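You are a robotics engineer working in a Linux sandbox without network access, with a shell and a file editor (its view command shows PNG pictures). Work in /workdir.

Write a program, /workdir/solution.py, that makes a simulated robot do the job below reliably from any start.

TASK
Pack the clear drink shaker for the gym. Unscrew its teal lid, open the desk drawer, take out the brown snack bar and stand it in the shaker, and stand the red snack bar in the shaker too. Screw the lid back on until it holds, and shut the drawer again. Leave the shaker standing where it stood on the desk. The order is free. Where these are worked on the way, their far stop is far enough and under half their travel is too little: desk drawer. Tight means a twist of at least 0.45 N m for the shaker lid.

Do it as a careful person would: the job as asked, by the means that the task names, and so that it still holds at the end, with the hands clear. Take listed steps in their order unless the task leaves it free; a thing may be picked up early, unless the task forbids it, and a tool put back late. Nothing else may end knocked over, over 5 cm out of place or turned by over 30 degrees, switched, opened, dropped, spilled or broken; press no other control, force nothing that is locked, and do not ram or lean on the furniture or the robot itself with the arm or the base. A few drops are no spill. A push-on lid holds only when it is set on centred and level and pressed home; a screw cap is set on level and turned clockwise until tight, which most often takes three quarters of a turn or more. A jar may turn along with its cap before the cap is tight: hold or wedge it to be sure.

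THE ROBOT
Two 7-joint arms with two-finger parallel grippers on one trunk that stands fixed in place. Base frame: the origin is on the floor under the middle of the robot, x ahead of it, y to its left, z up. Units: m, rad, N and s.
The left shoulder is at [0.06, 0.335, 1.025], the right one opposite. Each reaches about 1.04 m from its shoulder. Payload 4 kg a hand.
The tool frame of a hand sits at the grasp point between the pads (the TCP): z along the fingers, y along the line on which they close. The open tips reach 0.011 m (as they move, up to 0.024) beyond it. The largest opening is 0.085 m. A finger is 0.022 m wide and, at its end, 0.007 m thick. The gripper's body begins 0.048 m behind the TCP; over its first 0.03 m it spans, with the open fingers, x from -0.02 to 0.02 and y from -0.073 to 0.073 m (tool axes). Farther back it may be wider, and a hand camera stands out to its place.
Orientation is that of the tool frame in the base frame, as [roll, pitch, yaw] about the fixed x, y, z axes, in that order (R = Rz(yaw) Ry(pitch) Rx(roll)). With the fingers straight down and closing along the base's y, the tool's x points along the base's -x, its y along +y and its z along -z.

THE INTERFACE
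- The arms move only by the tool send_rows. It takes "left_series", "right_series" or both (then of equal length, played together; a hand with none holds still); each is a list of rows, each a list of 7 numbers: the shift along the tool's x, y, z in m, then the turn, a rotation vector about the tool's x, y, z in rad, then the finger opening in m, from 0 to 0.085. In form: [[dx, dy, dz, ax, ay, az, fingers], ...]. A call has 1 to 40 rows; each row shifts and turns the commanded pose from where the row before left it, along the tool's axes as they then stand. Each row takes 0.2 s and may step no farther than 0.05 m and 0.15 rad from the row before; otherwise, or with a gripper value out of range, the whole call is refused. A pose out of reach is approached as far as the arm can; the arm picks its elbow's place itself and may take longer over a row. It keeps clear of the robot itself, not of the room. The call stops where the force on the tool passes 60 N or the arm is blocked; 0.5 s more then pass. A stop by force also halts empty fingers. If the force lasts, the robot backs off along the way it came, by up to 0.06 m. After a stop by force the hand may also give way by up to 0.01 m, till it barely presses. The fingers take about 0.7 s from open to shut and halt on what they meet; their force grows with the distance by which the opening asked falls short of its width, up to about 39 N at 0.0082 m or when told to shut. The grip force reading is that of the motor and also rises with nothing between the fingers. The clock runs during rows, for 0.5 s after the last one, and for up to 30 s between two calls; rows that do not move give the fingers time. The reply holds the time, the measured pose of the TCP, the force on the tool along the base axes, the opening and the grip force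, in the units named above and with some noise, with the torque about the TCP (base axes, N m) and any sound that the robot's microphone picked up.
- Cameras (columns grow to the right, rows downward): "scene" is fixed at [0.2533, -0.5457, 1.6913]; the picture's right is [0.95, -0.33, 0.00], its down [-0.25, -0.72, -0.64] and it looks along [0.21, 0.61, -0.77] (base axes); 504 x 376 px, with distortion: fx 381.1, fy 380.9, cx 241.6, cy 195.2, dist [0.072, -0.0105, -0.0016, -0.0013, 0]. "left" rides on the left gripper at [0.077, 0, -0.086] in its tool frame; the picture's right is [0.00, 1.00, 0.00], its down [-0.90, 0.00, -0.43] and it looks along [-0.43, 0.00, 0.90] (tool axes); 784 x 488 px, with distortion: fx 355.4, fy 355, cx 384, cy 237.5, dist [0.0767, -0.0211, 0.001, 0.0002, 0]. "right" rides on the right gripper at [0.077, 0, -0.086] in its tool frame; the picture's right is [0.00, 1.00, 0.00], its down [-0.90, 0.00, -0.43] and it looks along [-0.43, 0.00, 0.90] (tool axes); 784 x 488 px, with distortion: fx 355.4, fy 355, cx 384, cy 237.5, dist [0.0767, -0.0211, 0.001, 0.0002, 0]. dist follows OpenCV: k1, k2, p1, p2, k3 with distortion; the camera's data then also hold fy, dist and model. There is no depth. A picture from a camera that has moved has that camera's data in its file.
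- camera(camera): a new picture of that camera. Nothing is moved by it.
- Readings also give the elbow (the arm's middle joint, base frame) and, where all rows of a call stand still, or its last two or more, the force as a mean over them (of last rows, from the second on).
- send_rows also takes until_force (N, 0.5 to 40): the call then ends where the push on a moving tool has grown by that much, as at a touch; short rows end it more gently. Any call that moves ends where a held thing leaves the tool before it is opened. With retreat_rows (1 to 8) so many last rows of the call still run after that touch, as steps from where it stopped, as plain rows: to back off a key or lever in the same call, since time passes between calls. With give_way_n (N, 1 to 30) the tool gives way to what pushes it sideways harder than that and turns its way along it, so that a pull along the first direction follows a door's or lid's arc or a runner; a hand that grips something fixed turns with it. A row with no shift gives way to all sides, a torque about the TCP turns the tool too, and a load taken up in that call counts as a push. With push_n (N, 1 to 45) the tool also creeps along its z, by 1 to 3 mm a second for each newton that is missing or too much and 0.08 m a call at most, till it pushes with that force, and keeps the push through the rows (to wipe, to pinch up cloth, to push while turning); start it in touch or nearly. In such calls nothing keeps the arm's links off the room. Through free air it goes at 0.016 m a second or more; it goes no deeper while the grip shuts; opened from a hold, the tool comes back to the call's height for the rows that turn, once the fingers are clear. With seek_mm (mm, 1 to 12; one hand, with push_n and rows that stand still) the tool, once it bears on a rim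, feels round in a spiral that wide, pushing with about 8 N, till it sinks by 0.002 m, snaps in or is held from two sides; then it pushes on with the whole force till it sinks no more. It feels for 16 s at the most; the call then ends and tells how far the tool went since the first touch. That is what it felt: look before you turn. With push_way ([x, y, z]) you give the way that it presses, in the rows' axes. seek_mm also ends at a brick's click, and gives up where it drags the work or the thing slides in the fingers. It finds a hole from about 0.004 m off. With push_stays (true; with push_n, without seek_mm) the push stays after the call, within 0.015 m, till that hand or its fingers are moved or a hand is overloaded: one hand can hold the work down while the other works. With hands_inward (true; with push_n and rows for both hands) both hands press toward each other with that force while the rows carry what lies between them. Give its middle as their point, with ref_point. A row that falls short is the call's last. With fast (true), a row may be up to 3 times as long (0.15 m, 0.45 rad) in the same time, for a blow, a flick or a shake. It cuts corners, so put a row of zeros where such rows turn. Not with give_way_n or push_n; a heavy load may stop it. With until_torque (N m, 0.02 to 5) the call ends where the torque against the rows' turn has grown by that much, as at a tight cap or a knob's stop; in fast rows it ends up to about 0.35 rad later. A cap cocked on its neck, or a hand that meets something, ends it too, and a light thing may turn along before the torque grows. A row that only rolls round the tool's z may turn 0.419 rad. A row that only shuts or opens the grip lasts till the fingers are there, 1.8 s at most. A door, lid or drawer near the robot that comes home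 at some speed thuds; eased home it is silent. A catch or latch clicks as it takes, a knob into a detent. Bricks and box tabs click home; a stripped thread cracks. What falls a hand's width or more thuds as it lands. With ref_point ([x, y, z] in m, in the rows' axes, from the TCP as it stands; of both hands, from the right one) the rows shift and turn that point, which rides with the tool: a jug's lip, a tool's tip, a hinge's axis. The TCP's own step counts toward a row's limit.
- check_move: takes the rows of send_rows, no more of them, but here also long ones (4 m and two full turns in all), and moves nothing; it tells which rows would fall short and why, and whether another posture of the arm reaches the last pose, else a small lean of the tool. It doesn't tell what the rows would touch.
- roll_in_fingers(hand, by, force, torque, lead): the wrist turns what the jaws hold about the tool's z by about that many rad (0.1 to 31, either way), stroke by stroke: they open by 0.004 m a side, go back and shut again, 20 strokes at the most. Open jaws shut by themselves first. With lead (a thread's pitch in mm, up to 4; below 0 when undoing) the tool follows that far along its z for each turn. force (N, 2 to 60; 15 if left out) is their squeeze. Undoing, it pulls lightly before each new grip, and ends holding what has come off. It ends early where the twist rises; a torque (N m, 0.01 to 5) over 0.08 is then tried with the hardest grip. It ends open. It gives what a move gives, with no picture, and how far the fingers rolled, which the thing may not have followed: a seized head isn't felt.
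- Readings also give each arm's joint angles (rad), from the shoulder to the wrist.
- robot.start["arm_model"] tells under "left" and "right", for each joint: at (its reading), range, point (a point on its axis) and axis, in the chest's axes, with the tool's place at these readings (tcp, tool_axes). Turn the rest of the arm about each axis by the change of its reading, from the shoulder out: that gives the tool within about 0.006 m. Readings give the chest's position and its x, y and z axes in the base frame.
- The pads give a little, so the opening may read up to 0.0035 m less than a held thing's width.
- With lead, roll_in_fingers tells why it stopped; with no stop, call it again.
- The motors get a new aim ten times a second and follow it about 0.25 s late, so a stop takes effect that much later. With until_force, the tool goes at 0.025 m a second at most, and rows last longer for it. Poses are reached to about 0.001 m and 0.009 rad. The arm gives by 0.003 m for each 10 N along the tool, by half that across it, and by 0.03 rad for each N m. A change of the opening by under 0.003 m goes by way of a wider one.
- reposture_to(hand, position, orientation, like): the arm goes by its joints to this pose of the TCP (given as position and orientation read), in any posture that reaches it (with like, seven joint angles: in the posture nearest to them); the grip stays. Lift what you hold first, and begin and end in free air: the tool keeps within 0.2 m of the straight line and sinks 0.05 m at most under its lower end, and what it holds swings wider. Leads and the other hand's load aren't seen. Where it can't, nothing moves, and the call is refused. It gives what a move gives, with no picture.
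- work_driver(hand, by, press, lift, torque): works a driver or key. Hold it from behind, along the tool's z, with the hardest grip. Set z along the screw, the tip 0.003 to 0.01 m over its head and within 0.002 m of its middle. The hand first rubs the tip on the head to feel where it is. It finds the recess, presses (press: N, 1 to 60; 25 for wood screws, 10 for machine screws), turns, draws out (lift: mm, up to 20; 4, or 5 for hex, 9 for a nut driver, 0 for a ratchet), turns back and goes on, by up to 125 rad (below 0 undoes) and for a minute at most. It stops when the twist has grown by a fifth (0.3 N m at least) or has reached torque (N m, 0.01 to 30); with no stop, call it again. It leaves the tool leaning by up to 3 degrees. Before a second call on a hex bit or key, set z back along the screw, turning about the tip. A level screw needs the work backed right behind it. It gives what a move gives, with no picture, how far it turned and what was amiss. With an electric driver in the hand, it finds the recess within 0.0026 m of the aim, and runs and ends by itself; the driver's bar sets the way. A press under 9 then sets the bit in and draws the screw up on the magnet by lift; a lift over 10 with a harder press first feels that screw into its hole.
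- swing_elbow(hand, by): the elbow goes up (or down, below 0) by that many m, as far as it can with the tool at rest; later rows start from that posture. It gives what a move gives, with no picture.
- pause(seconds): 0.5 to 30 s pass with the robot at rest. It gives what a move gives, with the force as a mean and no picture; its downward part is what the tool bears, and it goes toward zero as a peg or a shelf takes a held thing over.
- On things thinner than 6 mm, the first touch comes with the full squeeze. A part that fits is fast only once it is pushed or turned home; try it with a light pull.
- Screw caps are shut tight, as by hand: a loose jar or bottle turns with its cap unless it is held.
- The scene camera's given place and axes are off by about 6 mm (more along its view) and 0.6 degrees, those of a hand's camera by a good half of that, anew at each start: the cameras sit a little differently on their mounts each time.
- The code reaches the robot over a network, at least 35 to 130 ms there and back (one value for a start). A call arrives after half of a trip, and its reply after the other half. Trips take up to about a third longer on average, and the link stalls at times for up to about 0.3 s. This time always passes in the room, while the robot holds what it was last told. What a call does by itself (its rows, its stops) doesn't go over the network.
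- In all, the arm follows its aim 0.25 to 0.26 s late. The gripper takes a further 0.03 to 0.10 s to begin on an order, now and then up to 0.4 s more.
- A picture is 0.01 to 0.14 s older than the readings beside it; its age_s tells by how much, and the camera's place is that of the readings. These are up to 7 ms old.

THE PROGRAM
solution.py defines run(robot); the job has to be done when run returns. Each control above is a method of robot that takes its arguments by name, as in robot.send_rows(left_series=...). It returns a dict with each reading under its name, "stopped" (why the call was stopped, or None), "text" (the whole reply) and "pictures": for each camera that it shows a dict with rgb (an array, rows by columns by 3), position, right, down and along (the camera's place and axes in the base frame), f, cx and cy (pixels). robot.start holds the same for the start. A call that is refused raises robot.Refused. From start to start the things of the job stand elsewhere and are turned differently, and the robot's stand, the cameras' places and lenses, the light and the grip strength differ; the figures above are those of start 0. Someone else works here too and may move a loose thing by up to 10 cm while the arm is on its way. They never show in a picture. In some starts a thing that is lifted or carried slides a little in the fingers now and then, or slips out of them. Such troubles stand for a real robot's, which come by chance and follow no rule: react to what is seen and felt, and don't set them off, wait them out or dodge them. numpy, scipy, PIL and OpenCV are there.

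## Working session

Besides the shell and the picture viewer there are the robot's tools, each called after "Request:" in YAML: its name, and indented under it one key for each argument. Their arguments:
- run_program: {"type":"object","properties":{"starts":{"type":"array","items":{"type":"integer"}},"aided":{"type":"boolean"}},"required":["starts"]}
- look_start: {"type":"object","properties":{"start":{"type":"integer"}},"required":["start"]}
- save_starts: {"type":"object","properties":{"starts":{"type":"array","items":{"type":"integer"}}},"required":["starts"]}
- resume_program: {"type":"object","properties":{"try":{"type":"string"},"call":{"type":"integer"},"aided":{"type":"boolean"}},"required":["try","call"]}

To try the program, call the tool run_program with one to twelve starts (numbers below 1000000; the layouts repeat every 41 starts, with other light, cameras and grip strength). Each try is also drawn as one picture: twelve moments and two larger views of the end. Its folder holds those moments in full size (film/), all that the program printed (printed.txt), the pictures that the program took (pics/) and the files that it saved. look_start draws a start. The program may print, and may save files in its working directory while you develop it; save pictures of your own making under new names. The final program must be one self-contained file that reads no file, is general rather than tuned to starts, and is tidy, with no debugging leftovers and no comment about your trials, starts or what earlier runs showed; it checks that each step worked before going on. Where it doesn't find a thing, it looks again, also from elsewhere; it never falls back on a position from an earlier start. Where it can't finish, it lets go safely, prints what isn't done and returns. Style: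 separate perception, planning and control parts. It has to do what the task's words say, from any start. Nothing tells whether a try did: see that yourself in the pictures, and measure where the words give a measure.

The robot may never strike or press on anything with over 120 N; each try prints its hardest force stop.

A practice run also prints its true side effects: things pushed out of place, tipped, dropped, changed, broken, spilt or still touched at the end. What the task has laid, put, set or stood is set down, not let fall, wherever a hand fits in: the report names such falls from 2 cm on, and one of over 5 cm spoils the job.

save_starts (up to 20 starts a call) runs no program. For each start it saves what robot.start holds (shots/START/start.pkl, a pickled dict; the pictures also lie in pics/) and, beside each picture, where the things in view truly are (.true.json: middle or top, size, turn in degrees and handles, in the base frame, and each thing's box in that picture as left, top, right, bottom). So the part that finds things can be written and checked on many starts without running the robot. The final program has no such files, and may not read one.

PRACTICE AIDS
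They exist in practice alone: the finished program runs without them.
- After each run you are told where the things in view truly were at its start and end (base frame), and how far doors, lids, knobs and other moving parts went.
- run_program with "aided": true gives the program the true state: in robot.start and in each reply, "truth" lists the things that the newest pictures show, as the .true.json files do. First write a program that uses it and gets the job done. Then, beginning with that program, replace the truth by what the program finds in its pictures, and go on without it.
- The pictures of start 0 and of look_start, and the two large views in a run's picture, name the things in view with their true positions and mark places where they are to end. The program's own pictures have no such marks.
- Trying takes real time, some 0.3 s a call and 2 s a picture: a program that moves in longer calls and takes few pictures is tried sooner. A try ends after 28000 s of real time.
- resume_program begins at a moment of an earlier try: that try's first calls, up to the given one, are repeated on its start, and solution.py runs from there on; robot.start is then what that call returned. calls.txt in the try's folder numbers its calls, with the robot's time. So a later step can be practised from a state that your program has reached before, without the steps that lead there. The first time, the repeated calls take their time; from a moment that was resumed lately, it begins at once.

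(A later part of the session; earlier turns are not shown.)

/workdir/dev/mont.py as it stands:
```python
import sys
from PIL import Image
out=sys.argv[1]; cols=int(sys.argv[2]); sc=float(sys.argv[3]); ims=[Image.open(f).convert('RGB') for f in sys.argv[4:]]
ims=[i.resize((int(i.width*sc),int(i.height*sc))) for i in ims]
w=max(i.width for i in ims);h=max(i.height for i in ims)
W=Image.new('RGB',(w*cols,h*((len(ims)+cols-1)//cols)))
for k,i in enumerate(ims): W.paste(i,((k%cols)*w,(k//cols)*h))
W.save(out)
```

Request:
run_program:
  starts: [495,499,503,507,511,515,519,523,527,531]

```text
start 495: the program ran to its end; ended at 1023 s after 481 calls; force stops 0; side effects: none; picture: runs/066_start495/film.png
truly, at the start (base frame, m): drink shaker middle [0.559, 0.229, 0.864], turned 19.0 degrees; desk drawer middle [0.732, 0.179, 0.661], slid to 0.0 (shut 0.0, open 0.3); snack bar middle [0.78, 0.245, 0.79], turned 20.0 degrees; shaker lid middle [0.559, 0.229, 0.941], turned 19.0 degrees
truly, at the end (base frame, m): drink shaker middle [0.56, 0.23, 0.864], turned 14.0 degrees; desk drawer middle [0.732, 0.179, 0.661], slid to 0.0 (shut 0.0, open 0.3); snack bar middle [0.571, 0.235, 0.843], turned -161.0 degrees; snack bar middle [0.552, 0.225, 0.843], turned 24.0 degrees; shaker lid middle [0.56, 0.23, 0.941], turned 66.0 degrees
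truly, parts that move: desk drawer slides from 0 (shut) to 300 (open) mm: 0 at the start, 0 to 300 on the way, 0 at the end; laptop lid turns from 0 (shut) to 125 (open) degrees: -0 at the start, -0 to -0 on the way, -0 at the end
Trouble: the lid does not find the neck.
All done.

start 499: the program ran to its end; ended at 830 s after 402 calls; force stops 0; side effects: none; picture: runs/066_start499/film.png
truly, at the start (base frame, m): drink shaker middle [0.903, 0.156, 0.864], turned -94.0 degrees; desk drawer middle [0.845, 0.109, 0.661], slid to 0.0 (shut 0.0, open 0.3); snack bar middle [0.773, 0.177, 0.79], turned -118.0 degrees
truly, at the end (base frame, m): drink shaker middle [0.903, 0.15, 0.864], turned -95.0 degrees; desk drawer middle [0.845, 0.109, 0.661], slid to 0.0 (shut 0.0, open 0.3); snack bar middle [0.902, 0.162, 0.844], turned -91.0 degrees; snack bar middle [0.901, 0.14, 0.844], turned -99.0 degrees
truly, parts that move: desk drawer slides from 0 (shut) to 300 (open) mm: 0 at the start, 0 to 300 on the way, 0 at the end; laptop lid turns from 0 (shut) to 125 (open) degrees: -0 at the start, -0 to -0 on the way, -0 at the end; desk lamp switch slides from 0 (shut) to 4 (open) mm: -0 at the start, -0 to -0 on the way, -0 at the end
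All done.

start 503: the program ran to its end; ended at 972 s after 500 calls; force stops 0; side effects: none; picture: runs/066_start503/film.png
truly, at the start (base frame, m): drink shaker middle [0.816, 0.172, 0.864], turned 174.0 degrees; desk drawer middle [0.732, 0.108, 0.661], slid to 0.0 (shut 0.0, open 0.3); snack bar middle [0.82, -0.085, 0.79], turned -63.0 degrees
truly, at the end (base frame, m): drink shaker middle [0.814, 0.166, 0.864], turned 167.0 degrees; desk drawer middle [0.732, 0.108, 0.661], slid to -0.0 (shut 0.0, open 0.3); snack bar middle [0.819, 0.178, 0.843], turned 75.0 degrees; snack bar middle [0.814, 0.156, 0.843], turned -99.0 degrees
truly, parts that move: desk drawer slides from 0 (shut) to 300 (open) mm: 0 at the start, 0 to 300 on the way, -0 at the end; laptop lid turns from 0 (shut) to 125 (open) degrees: -0 at the start, -0 to -0 on the way, -0 at the end
Trouble: the lid left the right hand.
Trouble: the red bar left the left hand.
All done.

start 507: the program ran to its end; ended at 799 s after 402 calls; force stops 0; side effects: none; picture: runs/066_start507/film.png
truly, at the start (base frame, m): drink shaker middle [0.875, 0.159, 0.864], turned -61.0 degrees; desk drawer middle [0.895, 0.059, 0.661], slid to 0.0 (shut 0.0, open 0.3); snack bar middle [0.858, -0.026, 0.79], turned -129.0 degrees
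truly, at the end (base frame, m): drink shaker middle [0.877, 0.157, 0.864], turned -61.0 degrees; desk drawer middle [0.895, 0.059, 0.661], slid to 0.0 (shut 0.0, open 0.3); snack bar middle [0.881, 0.144, 0.843], turned 113.0 degrees; snack bar middle [0.874, 0.165, 0.843], turned 118.0 degrees
truly, parts that move: desk drawer slides from 0 (shut) to 300 (open) mm: 0 at the start, 0 to 300 on the way, 0 at the end; laptop lid turns from 0 (shut) to 125 (open) degrees: -0 at the start, -0 to -0 on the way, -0 at the end; desk lamp switch slides from 0 (shut) to 4 (open) mm: -0 at the start, -0 to -0 on the way, -0 at the end
All done.

start 511: the program ran to its end; ended at 917 s after 443 calls; force stops 0; side effects: none; picture: runs/066_start511/film.png
truly, at the start (base frame, m): drink shaker middle [0.872, 0.232, 0.864], turned -62.0 degrees; desk drawer middle [0.845, 0.109, 0.661], slid to 0.0 (shut 0.0, open 0.3); snack bar middle [0.827, 0.067, 0.79], turned -98.0 degrees
truly, at the end (base frame, m): drink shaker middle [0.876, 0.23, 0.864], turned -63.0 degrees; desk drawer middle [0.845, 0.109, 0.661], slid to 0.0 (shut 0.0, open 0.3); snack bar middle [0.879, 0.218, 0.843], turned 112.0 degrees; snack bar middle [0.872, 0.239, 0.843], turned 116.0 degrees
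truly, parts that move: desk drawer slides from 0 (shut) to 300 (open) mm: 0 at the start, 0 to 300 on the way, 0 at the end; laptop lid turns from 0 (shut) to 125 (open) degrees: -0 at the start, -0 to -0 on the way, -0 at the end; desk lamp switch slides from 0 (shut) to 4 (open) mm: -0 at the start, -0 to -0 on the way, -0 at the end
All done.

start 515: the program ran to its end; ended at 1077 s after 545 calls; force stops 0; side effects: none; picture: runs/066_start515/film.png
truly, at the start (base frame, m): drink shaker middle [0.852, 0.231, 0.864], turned 82.0 degrees; desk drawer middle [0.795, -0.041, 0.661], slid to 0.0 (shut 0.0, open 0.3); snack bar middle [0.928, -0.184, 0.79], turned 59.0 degrees
truly, at the end (base frame, m): drink shaker middle [0.856, 0.227, 0.864], turned 76.0 degrees; desk drawer middle [0.795, -0.041, 0.661], slid to 0.0 (shut 0.0, open 0.3); snack bar middle [0.839, 0.221, 0.846], turned -90.0 degrees; snack bar middle [0.85, 0.244, 0.846], turned -74.0 degrees
truly, parts that move: desk drawer slides from 0 (shut) to 300 (open) mm: 0 at the start, 0 to 300 on the way, 0 at the end; desk lamp switch slides from 0 (shut) to 4 (open) mm: -0 at the start, -0 to -0 on the way, -0 at the end; laptop lid turns from 0 (shut) to 125 (open) degrees: -0 at the start, -0 to -0 on the way, -0 at the end
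Trouble: the brown bar left the left hand.
Trouble: the brown bar left the left hand.
All done.

start 519: the program ran to its end; ended at 1132 s after 535 calls; force stops 0; side effects: none; picture: runs/066_start519/film.png
truly, at the start (base frame, m): drink shaker middle [0.911, 0.006, 0.864], turned 122.0 degrees; desk drawer middle [0.895, 0.009, 0.661], slid to 0.0 (shut 0.0, open 0.3); snack bar middle [0.813, -0.145, 0.79], turned -82.0 degrees
truly, at the end (base frame, m): drink shaker middle [0.913, 0.005, 0.864], turned 115.0 degrees; desk drawer middle [0.895, 0.009, 0.661], slid to 0.0 (shut 0.0, open 0.3); snack bar middle [0.922, 0.012, 0.843], turned -128.0 degrees; snack bar middle [0.907, -0.004, 0.843], turned 58.0 degrees
truly, parts that move: desk drawer slides from 0 (shut) to 300 (open) mm: 0 at the start, 0 to 300 on the way, 0 at the end; laptop lid turns from 0 (shut) to 125 (open) degrees: -0 at the start, -0 to -0 on the way, -0 at the end; desk lamp switch slides from 0 (shut) to 4 (open) mm: -0 at the start, -0 to -0 on the way, -0 at the end
Trouble: the lid does not find the neck.
All done.

start 523: the program ran to its end; ended at 791 s after 388 calls; force stops 0; side effects: none; picture: runs/066_start523/film.png
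truly, at the start (base frame, m): drink shaker middle [0.838, 0.104, 0.864], turned -26.0 degrees; desk drawer middle [0.845, 0.109, 0.661], slid to 0.0 (shut 0.0, open 0.3); snack bar middle [0.726, -0.122, 0.79], turned 103.0 degrees; shaker lid middle [0.838, 0.104, 0.941], turned -26.0 degrees
truly, at the end (base frame, m): drink shaker middle [0.835, 0.101, 0.864], turned -23.0 degrees; desk drawer middle [0.845, 0.109, 0.661], slid to 0.0 (shut 0.0, open 0.3); snack bar middle [0.847, 0.094, 0.845], turned -56.0 degrees; snack bar middle [0.831, 0.11, 0.845], turned -56.0 degrees
truly, parts that move: desk drawer slides from 0 (shut) to 300 (open) mm: 0 at the start, 0 to 300 on the way, 0 at the end; laptop lid turns from 0 (shut) to 125 (open) degrees: -0 at the start, -0 to -0 on the way, -0 at the end; desk lamp switch slides from 0 (shut) to 4 (open) mm: -0 at the start, -0 to -0 on the way, -0 at the end
All done.

start 527: the program ran to its end; ended at 845 s after 416 calls; force stops 0; side effects: none; picture: runs/066_start527/film.png
truly, at the start (base frame, m): drink shaker middle [0.906, 0.24, 0.864], turned 91.0 degrees; desk drawer middle [0.895, 0.109, 0.661], slid to 0.0 (shut 0.0, open 0.3); snack bar middle [0.826, 0.045, 0.79], turned 131.0 degrees
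truly, at the end (base frame, m): drink shaker middle [0.909, 0.24, 0.864], turned 97.0 degrees; desk drawer middle [0.895, 0.109, 0.661], slid to 0.0 (shut 0.0, open 0.3); snack bar middle [0.926, 0.244, 0.846], turned 70.0 degrees; snack bar middle [0.909, 0.226, 0.845], turned -119.0 degrees
truly, parts that move: desk drawer slides from 0 (shut) to 300 (open) mm: 0 at the start, 0 to 300 on the way, 0 at the end; laptop lid turns from 0 (shut) to 125 (open) degrees: -0 at the start, -0 to -0 on the way, -0 at the end; desk lamp switch slides from 0 (shut) to 4 (open) mm: -0 at the start, -0 to -0 on the way, -0 at the end
All done.

start 531: the program ran to its end; ended at 817 s after 406 calls; force stops 0; side effects: none; picture: runs/066_start531/film.png
truly, at the start (base frame, m): drink shaker middle [0.895, 0.181, 0.864], turned -92.0 degrees; desk drawer middle [0.895, -0.041, 0.661], slid to 0.0 (shut 0.0, open 0.3); snack bar middle [0.91, -0.097, 0.79], turned 53.0 degrees
truly, at the end (base frame, m): drink shaker middle [0.895, 0.179, 0.864], turned -94.0 degrees; desk drawer middle [0.895, -0.041, 0.661], slid to 0.0 (shut 0.0, open 0.3); snack bar middle [0.903, 0.169, 0.844], turned 121.0 degrees; snack bar middle [0.89, 0.189, 0.844], turned -60.0 degrees
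truly, parts that move: desk drawer slides from 0 (shut) to 300 (open) mm: 0 at the start, 0 to 300 on the way, 0 at the end; laptop lid turns from 0 (shut) to 125 (open) degrees: -0 at the start, -0 to -0 on the way, -0 at the end; desk lamp switch slides from 0 (shut) to 4 (open) mm: -0 at the start, -0 to -0 on the way, -0 at the end
All done.
```

```bash
cd /workdir; cat dev/lids; dev/lids 066
```

```text
#!/bin/bash
# last picture of the held shaker in each try of a run
cd /workdir; F=; for d in runs/$1_start*; do F="$F $d/pics/$(ls $d/pics | grep png | sort -n | tail -3 | head -1)"; done; echo $F | tr ' ' '\n' | cut -d/ -f2,4 | tr '\n' ' '; python dev/mont.py /tmp/m.png 4 0.45 $F
066_start495/497_right.png 066_start499/407_left.png 066_start503/515_right.png 066_start507/407_left.png 066_start511/452_left.png 066_start515/556_left.png 066_start519/550_left.png 066_start523/393_right.png 066_start527/422_left.png 066_start531/412_left.png 
```

View /tmp/m.png

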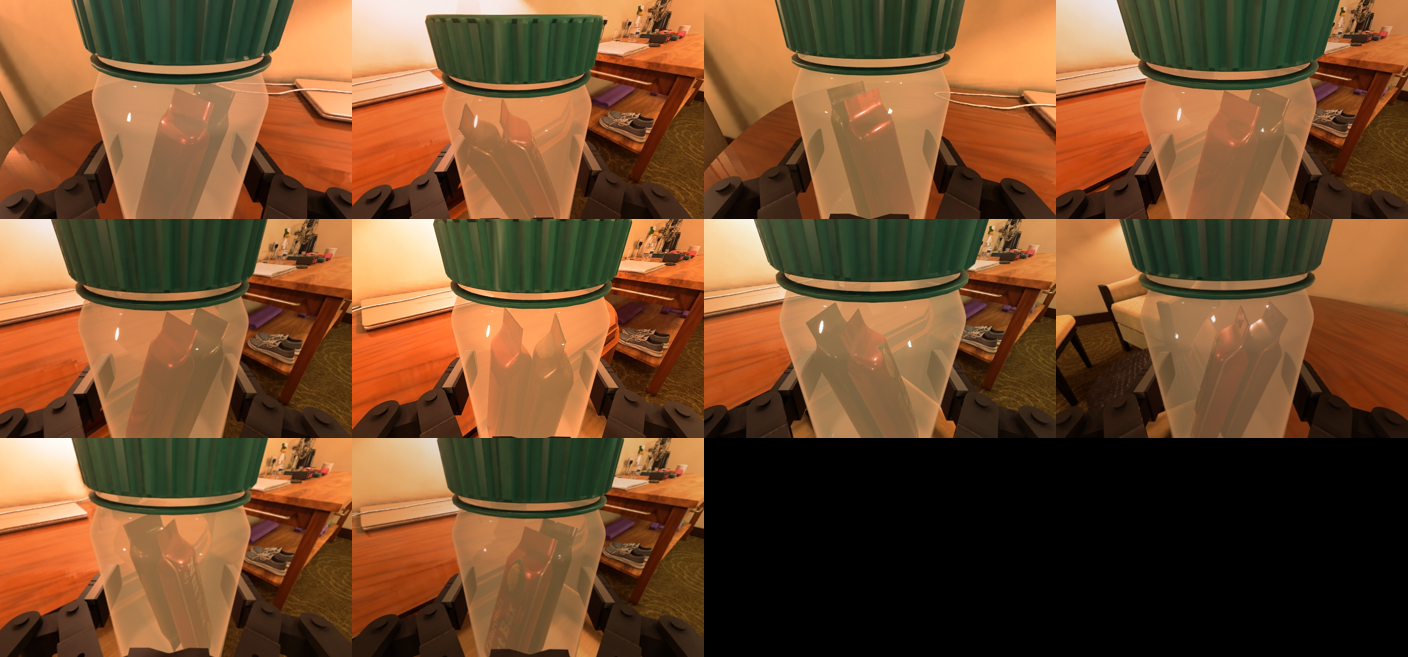

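```bash
cd /workdir; for s in 495 519; do grep -n "seek_mm" runs/066_start$s/calls.txt | cut -c1-200; done; cat dev/pl; dev/pl 066_start495 300 | head -40; dev/pl 066_start519 330 | head -40; ls runs/066_start495
```

```text
#!/bin/bash
# pictures with their call numbers and times
paste <(grep camera runs/$1/calls.txt | cut -d' ' -f1,2) <(ls runs/$1/pics | grep png | sort -n | tail -n +4 | sed 's/.png//') | sed -n ${2:-1},${3:-999}p | tr '\n\t' '; '
calls.txt
film
film.png
pics
printed.txt
solution.py
```

```bash
cd /workdir; dev/pl 066_start495 55; echo; dev/pl 066_start519 60; echo; sed -n 335,365p runs/066_start495/calls.txt | cut -c1-140
```

```text
399 856.2 452_right;405 869.7 459_right;410 882.7 464_right;442 939.7 497_right;479 1022.6 536_left;480 1022.7 537_right;
459 984.1 514_left;494 1040.2 550_left;534 1131.7 591_left;535 1131.8 592_right;
335 717.6 s send_rows
336 718.5 s send_rows
337 719.9 s send_rows
338 722.5 s send_rows
339 724.0 s send_rows
340 740.8 s send_rows
341 740.9 s camera
342 743.1 s send_rows
343 744.7 s reposture_to
344 746.7 s reposture_to
345 747.5 s send_rows
346 747.6 s camera
347 751.2 s send_rows
348 753.3 s send_rows
349 754.5 s send_rows
350 754.6 s camera
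351 757.1 s send_rows
352 758.3 s send_rows
353 760.5 s send_rows
354 762.2 s send_rows
355 765.5 s reposture_to
356 768.8 s reposture_to
357 770.9 s reposture_to
358 772.9 s reposture_to
359 776.3 s send_rows
360 777.6 s send_rows
361 779.2 s send_rows
362 782.1 s reposture_to
363 785.0 s reposture_to
364 789.3 s reposture_to
365 791.7 s reposture_to
```

```bash
cd /workdir; dev/pl 066_start495 38 55; echo; dev/pl 066_start519 38 60; echo
```

```text
304 618.4 351_left;307 623.5 354_left;311 631.3 359_left;314 636.8 362_left;320 662.2 369_left;327 688.9 376_left;334 715.4 384_left;341 740.9 392_left;346 747.6 397_left;350 754.6 401_left;368 794.2 420_left;370 795.4 422_left;381 817.9 433_right;383 820.2 435_right;386 825.6 439_right;390 833.2 443_right;393 838.9 446_right;399 856.2 452_right;
325 678.8 373_left;339 709.7 388_right;341 710.8 390_right;353 734.5 402_left;355 736.7 405_left;358 741.7 408_left;362 749.8 412_left;365 754.6 415_left;371 779.4 422_left;378 804.6 429_left;385 829.8 437_left;392 855.2 444_left;397 861.3 449_left;416 903.6 469_right;418 904.7 471_right;430 928.0 484_left;432 930.1 486_left;435 935.1 489_left;440 944.0 494_left;443 948.3 497_left;449 962.3 503_left;455 975.0 510_left;459 984.1 514_left;
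```

```bash
cd /workdir; A=runs/066_start495/pics; B=runs/066_start519/pics; python dev/mont.py /tmp/m.png 4 0.45 $A/{362,369,376,384,392,397}_left.png $B/{415,422,429,437,444,503}_left.png
```

```text
(no output)
```

View /tmp/m.png

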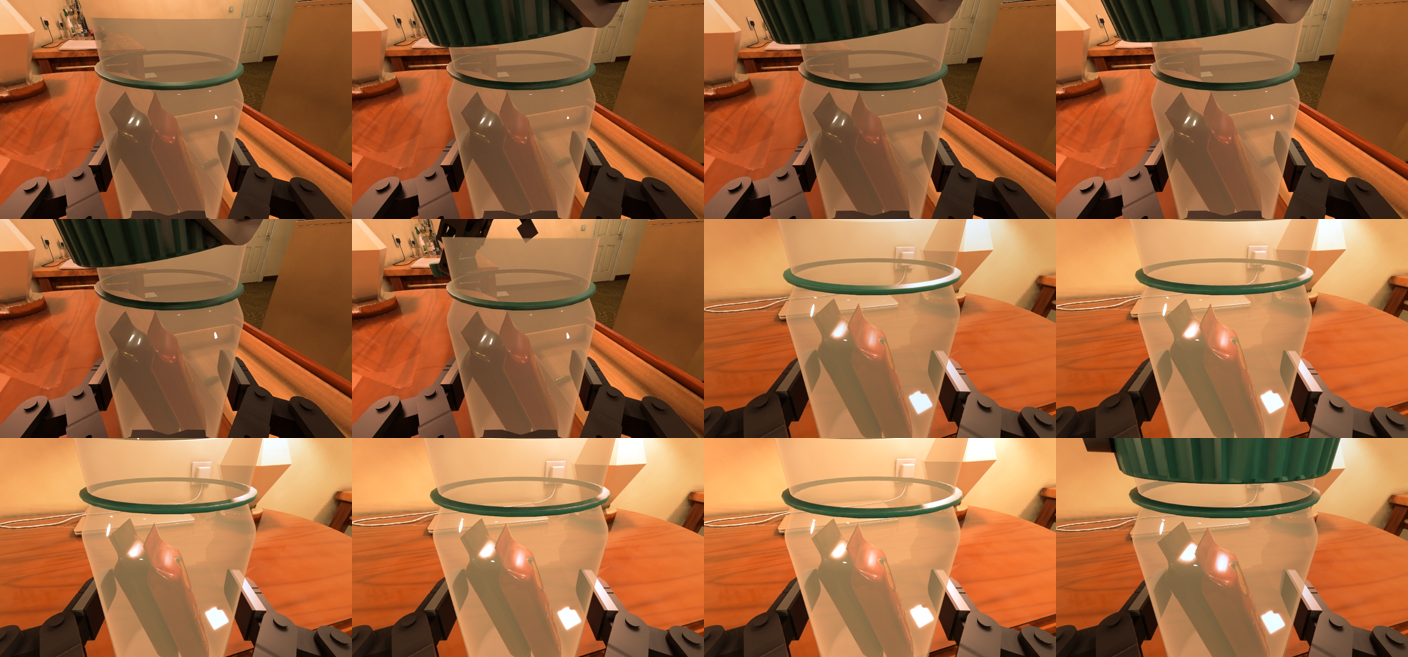

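Request:
run_program:
  starts: [533,537,541,545,549,553,557,561,565,569,573]

```text
start 533: the program ran to its end; ended at 790 s after 398 calls; force stops 0; side effects: none; picture: runs/067_start533/film.png
truly, at the start (base frame, m): drink shaker middle [0.837, 0.203, 0.864], turned 36.0 degrees; desk drawer middle [0.795, 0.059, 0.661], slid to 0.0 (shut 0.0, open 0.3); snack bar middle [0.667, 0.094, 0.79], turned 70.0 degrees
truly, at the end (base frame, m): drink shaker middle [0.839, 0.201, 0.864], turned 35.0 degrees; desk drawer middle [0.795, 0.059, 0.661], slid to 0.0 (shut 0.0, open 0.3); snack bar middle [0.849, 0.192, 0.843], turned 127.0 degrees; snack bar middle [0.834, 0.208, 0.843], turned -52.0 degrees
truly, parts that move: desk drawer slides from 0 (shut) to 300 (open) mm: 0 at the start, 0 to 300 on the way, 0 at the end; laptop lid turns from 0 (shut) to 125 (open) degrees: -0 at the start, -0 to -0 on the way, -0 at the end; desk lamp switch slides from 0 (shut) to 4 (open) mm: -0 at the start, -0 to -0 on the way, -0 at the end
All done.

start 537: the program ran to its end; ended at 997 s after 494 calls; force stops 0; side effects: none; picture: runs/067_start537/film.png
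truly, at the start (base frame, m): drink shaker middle [0.74, 0.103, 0.864], turned -136.0 degrees; desk drawer middle [0.803, 0.179, 0.661], slid to 0.0 (shut 0.0, open 0.3); snack bar middle [0.716, 0.272, 0.79], turned 51.0 degrees; shaker lid middle [0.74, 0.103, 0.941], turned -136.0 degrees
truly, at the end (base frame, m): drink shaker middle [0.74, 0.102, 0.864], turned -137.0 degrees; desk drawer middle [0.803, 0.179, 0.661], slid to 0.0 (shut 0.0, open 0.3); snack bar middle [0.739, 0.115, 0.843], turned -80.0 degrees; snack bar middle [0.741, 0.093, 0.843], turned 101.0 degrees
truly, parts that move: desk drawer slides from 0 (shut) to 300 (open) mm: 0 at the start, 0 to 300 on the way, 0 at the end; laptop lid turns from 0 (shut) to 125 (open) degrees: -0 at the start, -0 to -0 on the way, -0 at the end
Trouble: the red bar left the left hand.
Trouble: the red bar left the left hand.
Trouble: the brown bar left the right hand.
All done.

start 541: the program ran to its end; ended at 842 s after 419 calls; force stops 0; side effects: none; picture: runs/067_start541/film.png
truly, at the start (base frame, m): drink shaker middle [0.909, 0.359, 0.864], turned -136.0 degrees; desk drawer middle [0.895, 0.059, 0.661], slid to 0.0 (shut 0.0, open 0.3); snack bar middle [0.867, -0.041, 0.79], turned 12.0 degrees
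truly, at the end (base frame, m): drink shaker middle [0.91, 0.36, 0.864], turned -133.0 degrees; desk drawer middle [0.895, 0.059, 0.661], slid to -0.0 (shut 0.0, open 0.3); snack bar middle [0.91, 0.372, 0.843], turned -93.0 degrees; snack bar middle [0.91, 0.35, 0.843], turned -90.0 degrees
truly, parts that move: desk drawer slides from 0 (shut) to 300 (open) mm: 0 at the start, 0 to 300 on the way, -0 at the end; desk lamp switch slides from 0 (shut) to 4 (open) mm: -0 at the start, -0 to -0 on the way, -0 at the end; laptop lid turns from 0 (shut) to 125 (open) degrees: -0 at the start, -0 to -0 on the way, -0 at the end
All done.

start 545: the program ran to its end; ended at 941 s after 458 calls; force stops 0; side effects: none; picture: runs/067_start545/film.png
truly, at the start (base frame, m): drink shaker middle [0.832, 0.164, 0.864], turned -39.0 degrees; desk drawer middle [0.845, 0.109, 0.661], slid to 0.0 (shut 0.0, open 0.3); snack bar middle [0.793, -0.144, 0.79], turned -88.0 degrees
truly, at the end (base frame, m): drink shaker middle [0.835, 0.159, 0.864], turned -32.0 degrees; desk drawer middle [0.845, 0.109, 0.661], slid to 0.0 (shut 0.0, open 0.3); snack bar middle [0.845, 0.155, 0.844], turned 150.0 degrees; snack bar middle [0.825, 0.164, 0.844], turned 148.0 degrees
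truly, parts that move: desk drawer slides from 0 (shut) to 300 (open) mm: 0 at the start, 0 to 300 on the way, 0 at the end; laptop lid turns from 0 (shut) to 125 (open) degrees: -0 at the start, -0 to -0 on the way, -0 at the end; desk lamp switch slides from 0 (shut) to 4 (open) mm: -0 at the start, -0 to -0 on the way, -0 at the end
All done.

start 549: the program ran to its end; ended at 968 s after 474 calls; force stops 0; side effects: none; picture: runs/067_start549/film.png
truly, at the start (base frame, m): drink shaker middle [0.912, 0.161, 0.864], turned -164.0 degrees; desk drawer middle [0.803, 0.25, 0.661], slid to 0.0 (shut 0.0, open 0.3); snack bar middle [0.822, 0.399, 0.79], turned -162.0 degrees
truly, at the end (base frame, m): drink shaker middle [0.912, 0.152, 0.864], turned -167.0 degrees; desk drawer middle [0.803, 0.25, 0.661], slid to 0.0 (shut 0.0, open 0.3); snack bar middle [0.929, 0.157, 0.846], turned -108.0 degrees; snack bar middle [0.911, 0.14, 0.844], turned -113.0 degrees
truly, parts that move: desk drawer slides from 0 (shut) to 300 (open) mm: 0 at the start, 0 to 300 on the way, 0 at the end; laptop lid turns from 0 (shut) to 125 (open) degrees: -0 at the start, -0 to -0 on the way, -0 at the end
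Trouble: the red bar left the left hand.
All done.

start 553: the program ran to its end; ended at 2627 s after 1250 calls; force stops 5, the hardest at 78 N; side effects: snack bar on the floor; shaker was pushed out of place; picture: runs/067_start553/film.png
truly, at the start (base frame, m): drink shaker middle [0.506, 0.764, 0.864], turned 84.0 degrees; desk drawer middle [0.591, 0.603, 0.661], slid to 0.0 (shut 0.0, open 0.3); snack bar middle [0.7, 0.697, 0.79], turned 133.0 degrees; shaker lid middle [0.506, 0.764, 0.941], turned 84.0 degrees
truly, at the end (base frame, m): drink shaker middle [0.606, 0.285, 0.735], turned -1.0 degrees; desk drawer middle [0.512, 0.524, 0.661], slid to 0.1117 (shut 0.0, open 0.3); snack bar middle [0.648, -0.037, 0.017], turned 15.0 degrees; snack bar middle [0.538, 0.551, 0.79], turned 65.0 degrees
truly, parts that move: desk drawer slides from 0 (shut) to 300 (open) mm: 0 at the start, 0 to 245.6 on the way, 111.7 at the end; laptop lid turns from 0 (shut) to 125 (open) degrees: -0 at the start, -0 to -0 on the way, -0 at the end; desk lamp switch slides from 0 (shut) to 4 (open) mm: -0 at the start, -0 to -0 on the way, -0 at the end
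Trouble: the shaker left the left hand.
Trouble: the red bar left the left hand.
Trouble: the shaker is not to be seen.
Trouble: the shaker is not to be seen.
Trouble: the red bar left the left hand.
Trouble: the brown bar left the left hand.
Trouble: the shaker is not to be seen.
Trouble: the shaker is not to be seen.
Trouble: the brown bar left the left hand.
Trouble: no hand reaches the brown bar.
Trouble: the shaker is not to be seen.
Trouble: the shaker is not to be seen.
Trouble: the lid left the left hand.
Trouble: the shaker is not to be seen.
Trouble: the shaker is not to be seen.
Trouble: the drawer did not follow the hand.
Trouble: the drawer did not follow the hand.
Trouble: the drawer did not follow the hand.
Trouble: the drawer did not follow the hand.
Trouble: the drawer did not follow the hand.
Trouble: the shaker is not to be seen.
Trouble: the shaker is not to be seen.
Trouble: the shaker is not to be seen.
Trouble: the shaker is not to be seen.
Trouble: the shaker is not to be seen.
Not done: pack the red bar, pack the brown bar, screw the lid on, shut the drawer, leave the shaker in its place.

start 557: the program ran to its end; ended at 793 s after 380 calls; force stops 0; side effects: none; picture: runs/067_start557/film.png
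truly, at the start (base frame, m): drink shaker middle [0.852, 0.344, 0.864], turned 70.0 degrees; desk drawer middle [0.945, 0.109, 0.661], slid to 0.0 (shut 0.0, open 0.3); snack bar middle [0.831, -0.01, 0.79], turned 99.0 degrees
truly, at the end (base frame, m): drink shaker middle [0.855, 0.342, 0.864], turned 68.0 degrees; desk drawer middle [0.945, 0.109, 0.661], slid to 0.0 (shut 0.0, open 0.3); snack bar middle [0.86, 0.353, 0.844], turned -114.0 degrees; snack bar middle [0.851, 0.334, 0.844], turned -114.0 degrees
truly, parts that move: desk drawer slides from 0 (shut) to 300 (open) mm: 0 at the start, 0 to 300 on the way, 0 at the end; desk lamp switch slides from 0 (shut) to 4 (open) mm: -0 at the start, -0 to -0 on the way, -0 at the end; laptop lid turns from 0 (shut) to 125 (open) degrees: -0 at the start, -0 to -0 on the way, -0 at the end
All done.

start 561: the program ran to its end; ended at 912 s after 423 calls; force stops 0; side effects: none; picture: runs/067_start561/film.png
truly, at the start (base frame, m): drink shaker middle [0.838, 0.215, 0.864], turned -51.0 degrees; desk drawer middle [0.845, 0.009, 0.661], slid to 0.0 (shut 0.0, open 0.3); snack bar middle [0.758, 0.082, 0.79], turned 131.0 degrees
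truly, at the end (base frame, m): drink shaker middle [0.838, 0.213, 0.864], turned -42.0 degrees; desk drawer middle [0.845, 0.009, 0.661], slid to 0.0 (shut 0.0, open 0.3); snack bar middle [0.833, 0.224, 0.842], turned 111.0 degrees; snack bar middle [0.84, 0.202, 0.843], turned -75.0 degrees
truly, parts that move: desk drawer slides from 0 (shut) to 300 (open) mm: 0 at the start, 0 to 300 on the way, 0 at the end; desk lamp switch slides from 0 (shut) to 4 (open) mm: -0 at the start, -0 to -0 on the way, -0 at the end; laptop lid turns from 0 (shut) to 125 (open) degrees: -0 at the start, -0 to -0 on the way, -0 at the end
All done.

start 565: the program ran to its end; ended at 850 s after 420 calls; force stops 0; side effects: none; picture: runs/067_start565/film.png
truly, at the start (base frame, m): drink shaker middle [0.79, 0.154, 0.864], turned 84.0 degrees; desk drawer middle [0.895, 0.059, 0.661], slid to 0.0 (shut 0.0, open 0.3); snack bar middle [0.913, -0.126, 0.79], turned 30.0 degrees; shaker lid middle [0.79, 0.154, 0.941], turned 84.0 degrees
truly, at the end (base frame, m): drink shaker middle [0.791, 0.149, 0.864], turned 76.0 degrees; desk drawer middle [0.895, 0.059, 0.661], slid to 0.0 (shut 0.0, open 0.3); snack bar middle [0.809, 0.154, 0.846], turned -47.0 degrees; snack bar middle [0.785, 0.16, 0.845], turned -44.0 degrees
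truly, parts that move: desk drawer slides from 0 (shut) to 300 (open) mm: 0 at the start, 0 to 300 on the way, 0 at the end; desk lamp switch slides from 0 (shut) to 4 (open) mm: -0 at the start, -0 to -0 on the way, -0 at the end; laptop lid turns from 0 (shut) to 125 (open) degrees: -0 at the start, -0 to -0 on the way, -0 at the end
All done.

start 569: the program ran to its end; ended at 923 s after 455 calls; force stops 0; side effects: none; picture: runs/067_start569/film.png
truly, at the start (base frame, m): drink shaker middle [0.829, 0.152, 0.864], turned 12.0 degrees; desk drawer middle [0.895, 0.109, 0.661], slid to 0.0 (shut 0.0, open 0.3); snack bar middle [0.848, -0.003, 0.79], turned 133.0 degrees
truly, at the end (base frame, m): drink shaker middle [0.831, 0.152, 0.864], turned 13.0 degrees; desk drawer middle [0.895, 0.109, 0.661], slid to 0.0 (shut 0.0, open 0.3); snack bar middle [0.843, 0.161, 0.845], turned 91.0 degrees; snack bar middle [0.833, 0.141, 0.843], turned -107.0 degrees
truly, parts that move: desk drawer slides from 0 (shut) to 300 (open) mm: 0 at the start, 0 to 300 on the way, 0 at the end; laptop lid turns from 0 (shut) to 125 (open) degrees: -0 at the start, -0 to -0 on the way, -0 at the end; desk lamp switch slides from 0 (shut) to 4 (open) mm: -0 at the start, -0 to -0 on the way, -0 at the end
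Trouble: the red bar left the left hand.
All done.

start 573: the program ran to its end; ended at 1007 s after 497 calls; force stops 0; side effects: none; picture: runs/067_start573/film.png
truly, at the start (base frame, m): drink shaker middle [0.694, 0.134, 0.864], turned -73.0 degrees; desk drawer middle [0.745, 0.009, 0.661], slid to 0.0 (shut 0.0, open 0.3); snack bar middle [0.892, 0.073, 0.79], turned 114.0 degrees; shaker lid middle [0.694, 0.134, 0.941], turned -73.0 degrees
truly, at the end (base frame, m): drink shaker middle [0.697, 0.133, 0.864], turned -72.0 degrees; desk drawer middle [0.745, 0.009, 0.661], slid to 0.0 (shut 0.0, open 0.3); snack bar middle [0.691, 0.15, 0.846], turned -131.0 degrees; snack bar middle [0.685, 0.127, 0.845], turned -123.0 degrees
truly, parts that move: desk drawer slides from 0 (shut) to 300 (open) mm: 0 at the start, 0 to 300 on the way, 0 at the end; laptop lid turns from 0 (shut) to 125 (open) degrees: -0 at the start, -0 to -0 on the way, -0 at the end; desk lamp switch slides from 0 (shut) to 4 (open) mm: -0 at the start, -0 to -0 on the way, -0 at the end
Trouble: the brown bar left the right hand.
All done.
```

```bash
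cd /workdir; dev/lids 067; cmp solution.py final_v3.py && cmp solution.py runs/067_start573/solution.py && echo same; dev/pl 067_start553 1 22
```

```text
067_start533/404_left.png 067_start537/508_left.png 067_start541/426_left.png 067_start545/467_left.png 067_start549/491_right.png 067_start553/1309_left.png 067_start557/388_left.png 067_start561/434_left.png 067_start565/429_right.png 067_start569/465_left.png 067_start573/508_left.png same
7 18.7 010_left;8 18.8 011_right;9 19.9 012_left;10 20.0 013_right;16 35.9 021_left;19 40.4 025_left;25 57.4 034_left;26 57.5 035_right;60 131.2 079_left;62 133.5 081_left;65 138.5 085_left;69 151.8 090_left;73 162.1 095_left;101 227.2 128_left;119 274.3 149_left;120 274.5 150_right;125 282.4 156_left;135 303.3 167_left;137 304.5 169_left;171 371.2 207_left;173 373.2 209_left;176 378.4 212_left;
```

View /tmp/m.png

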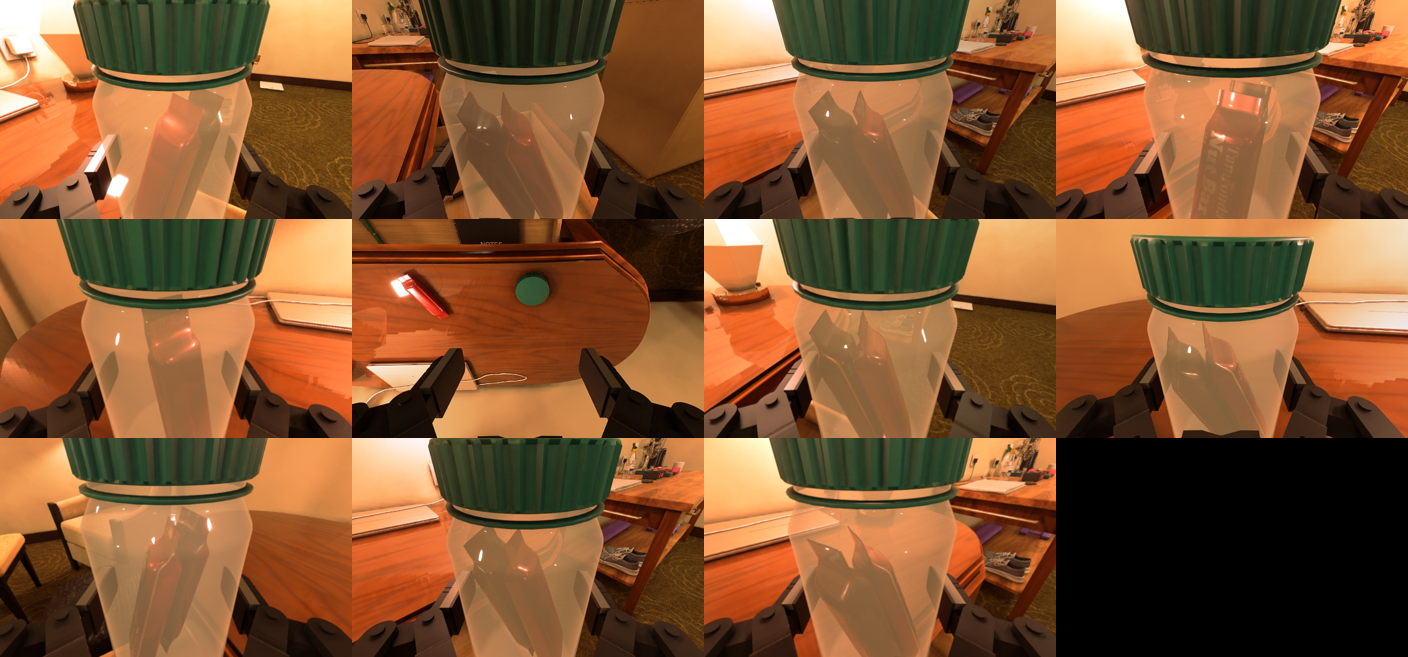

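View /workdir/runs/067_start553/film.png

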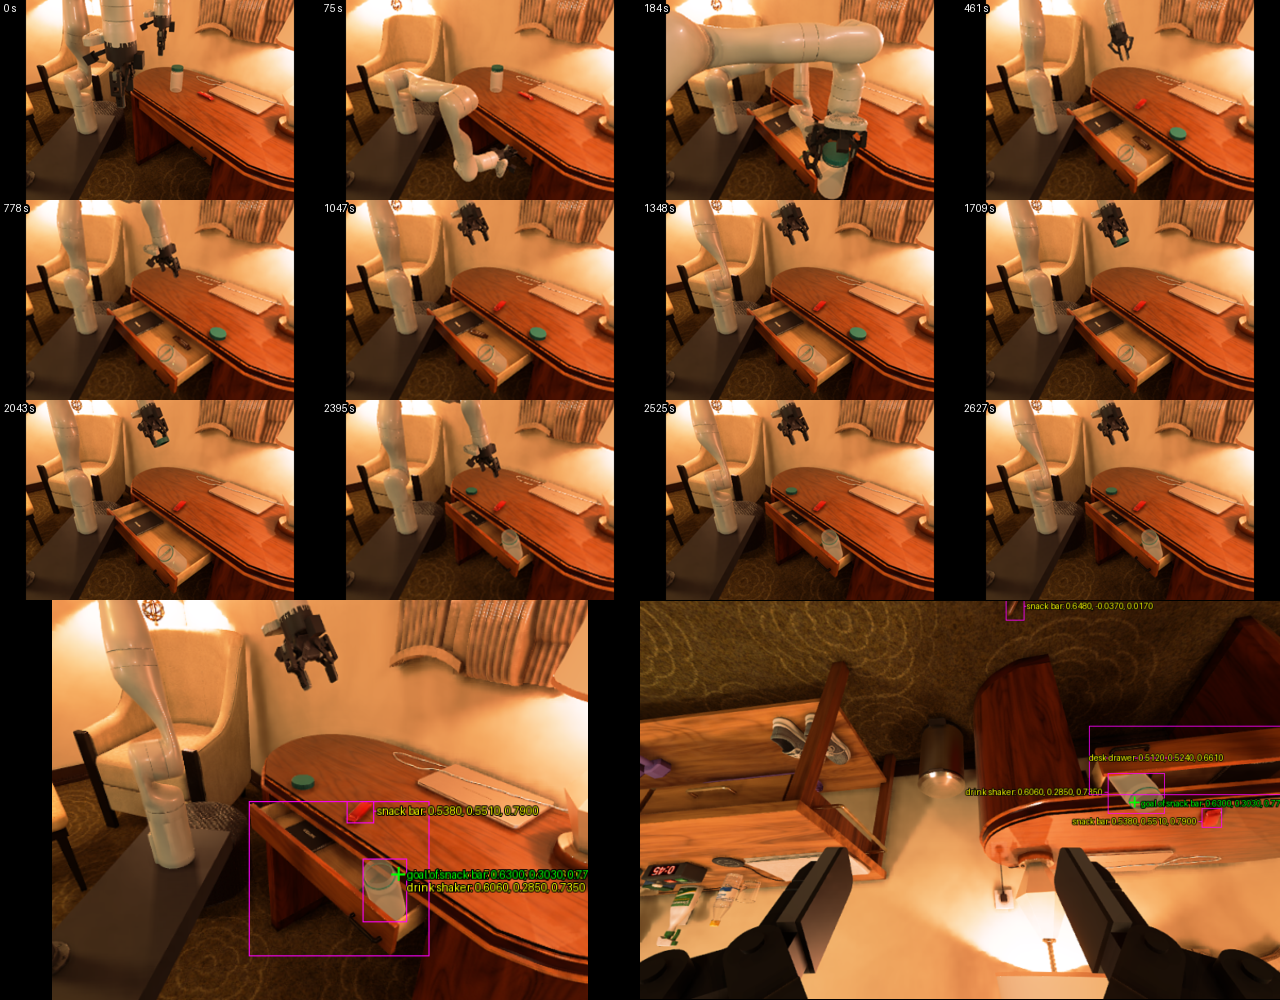

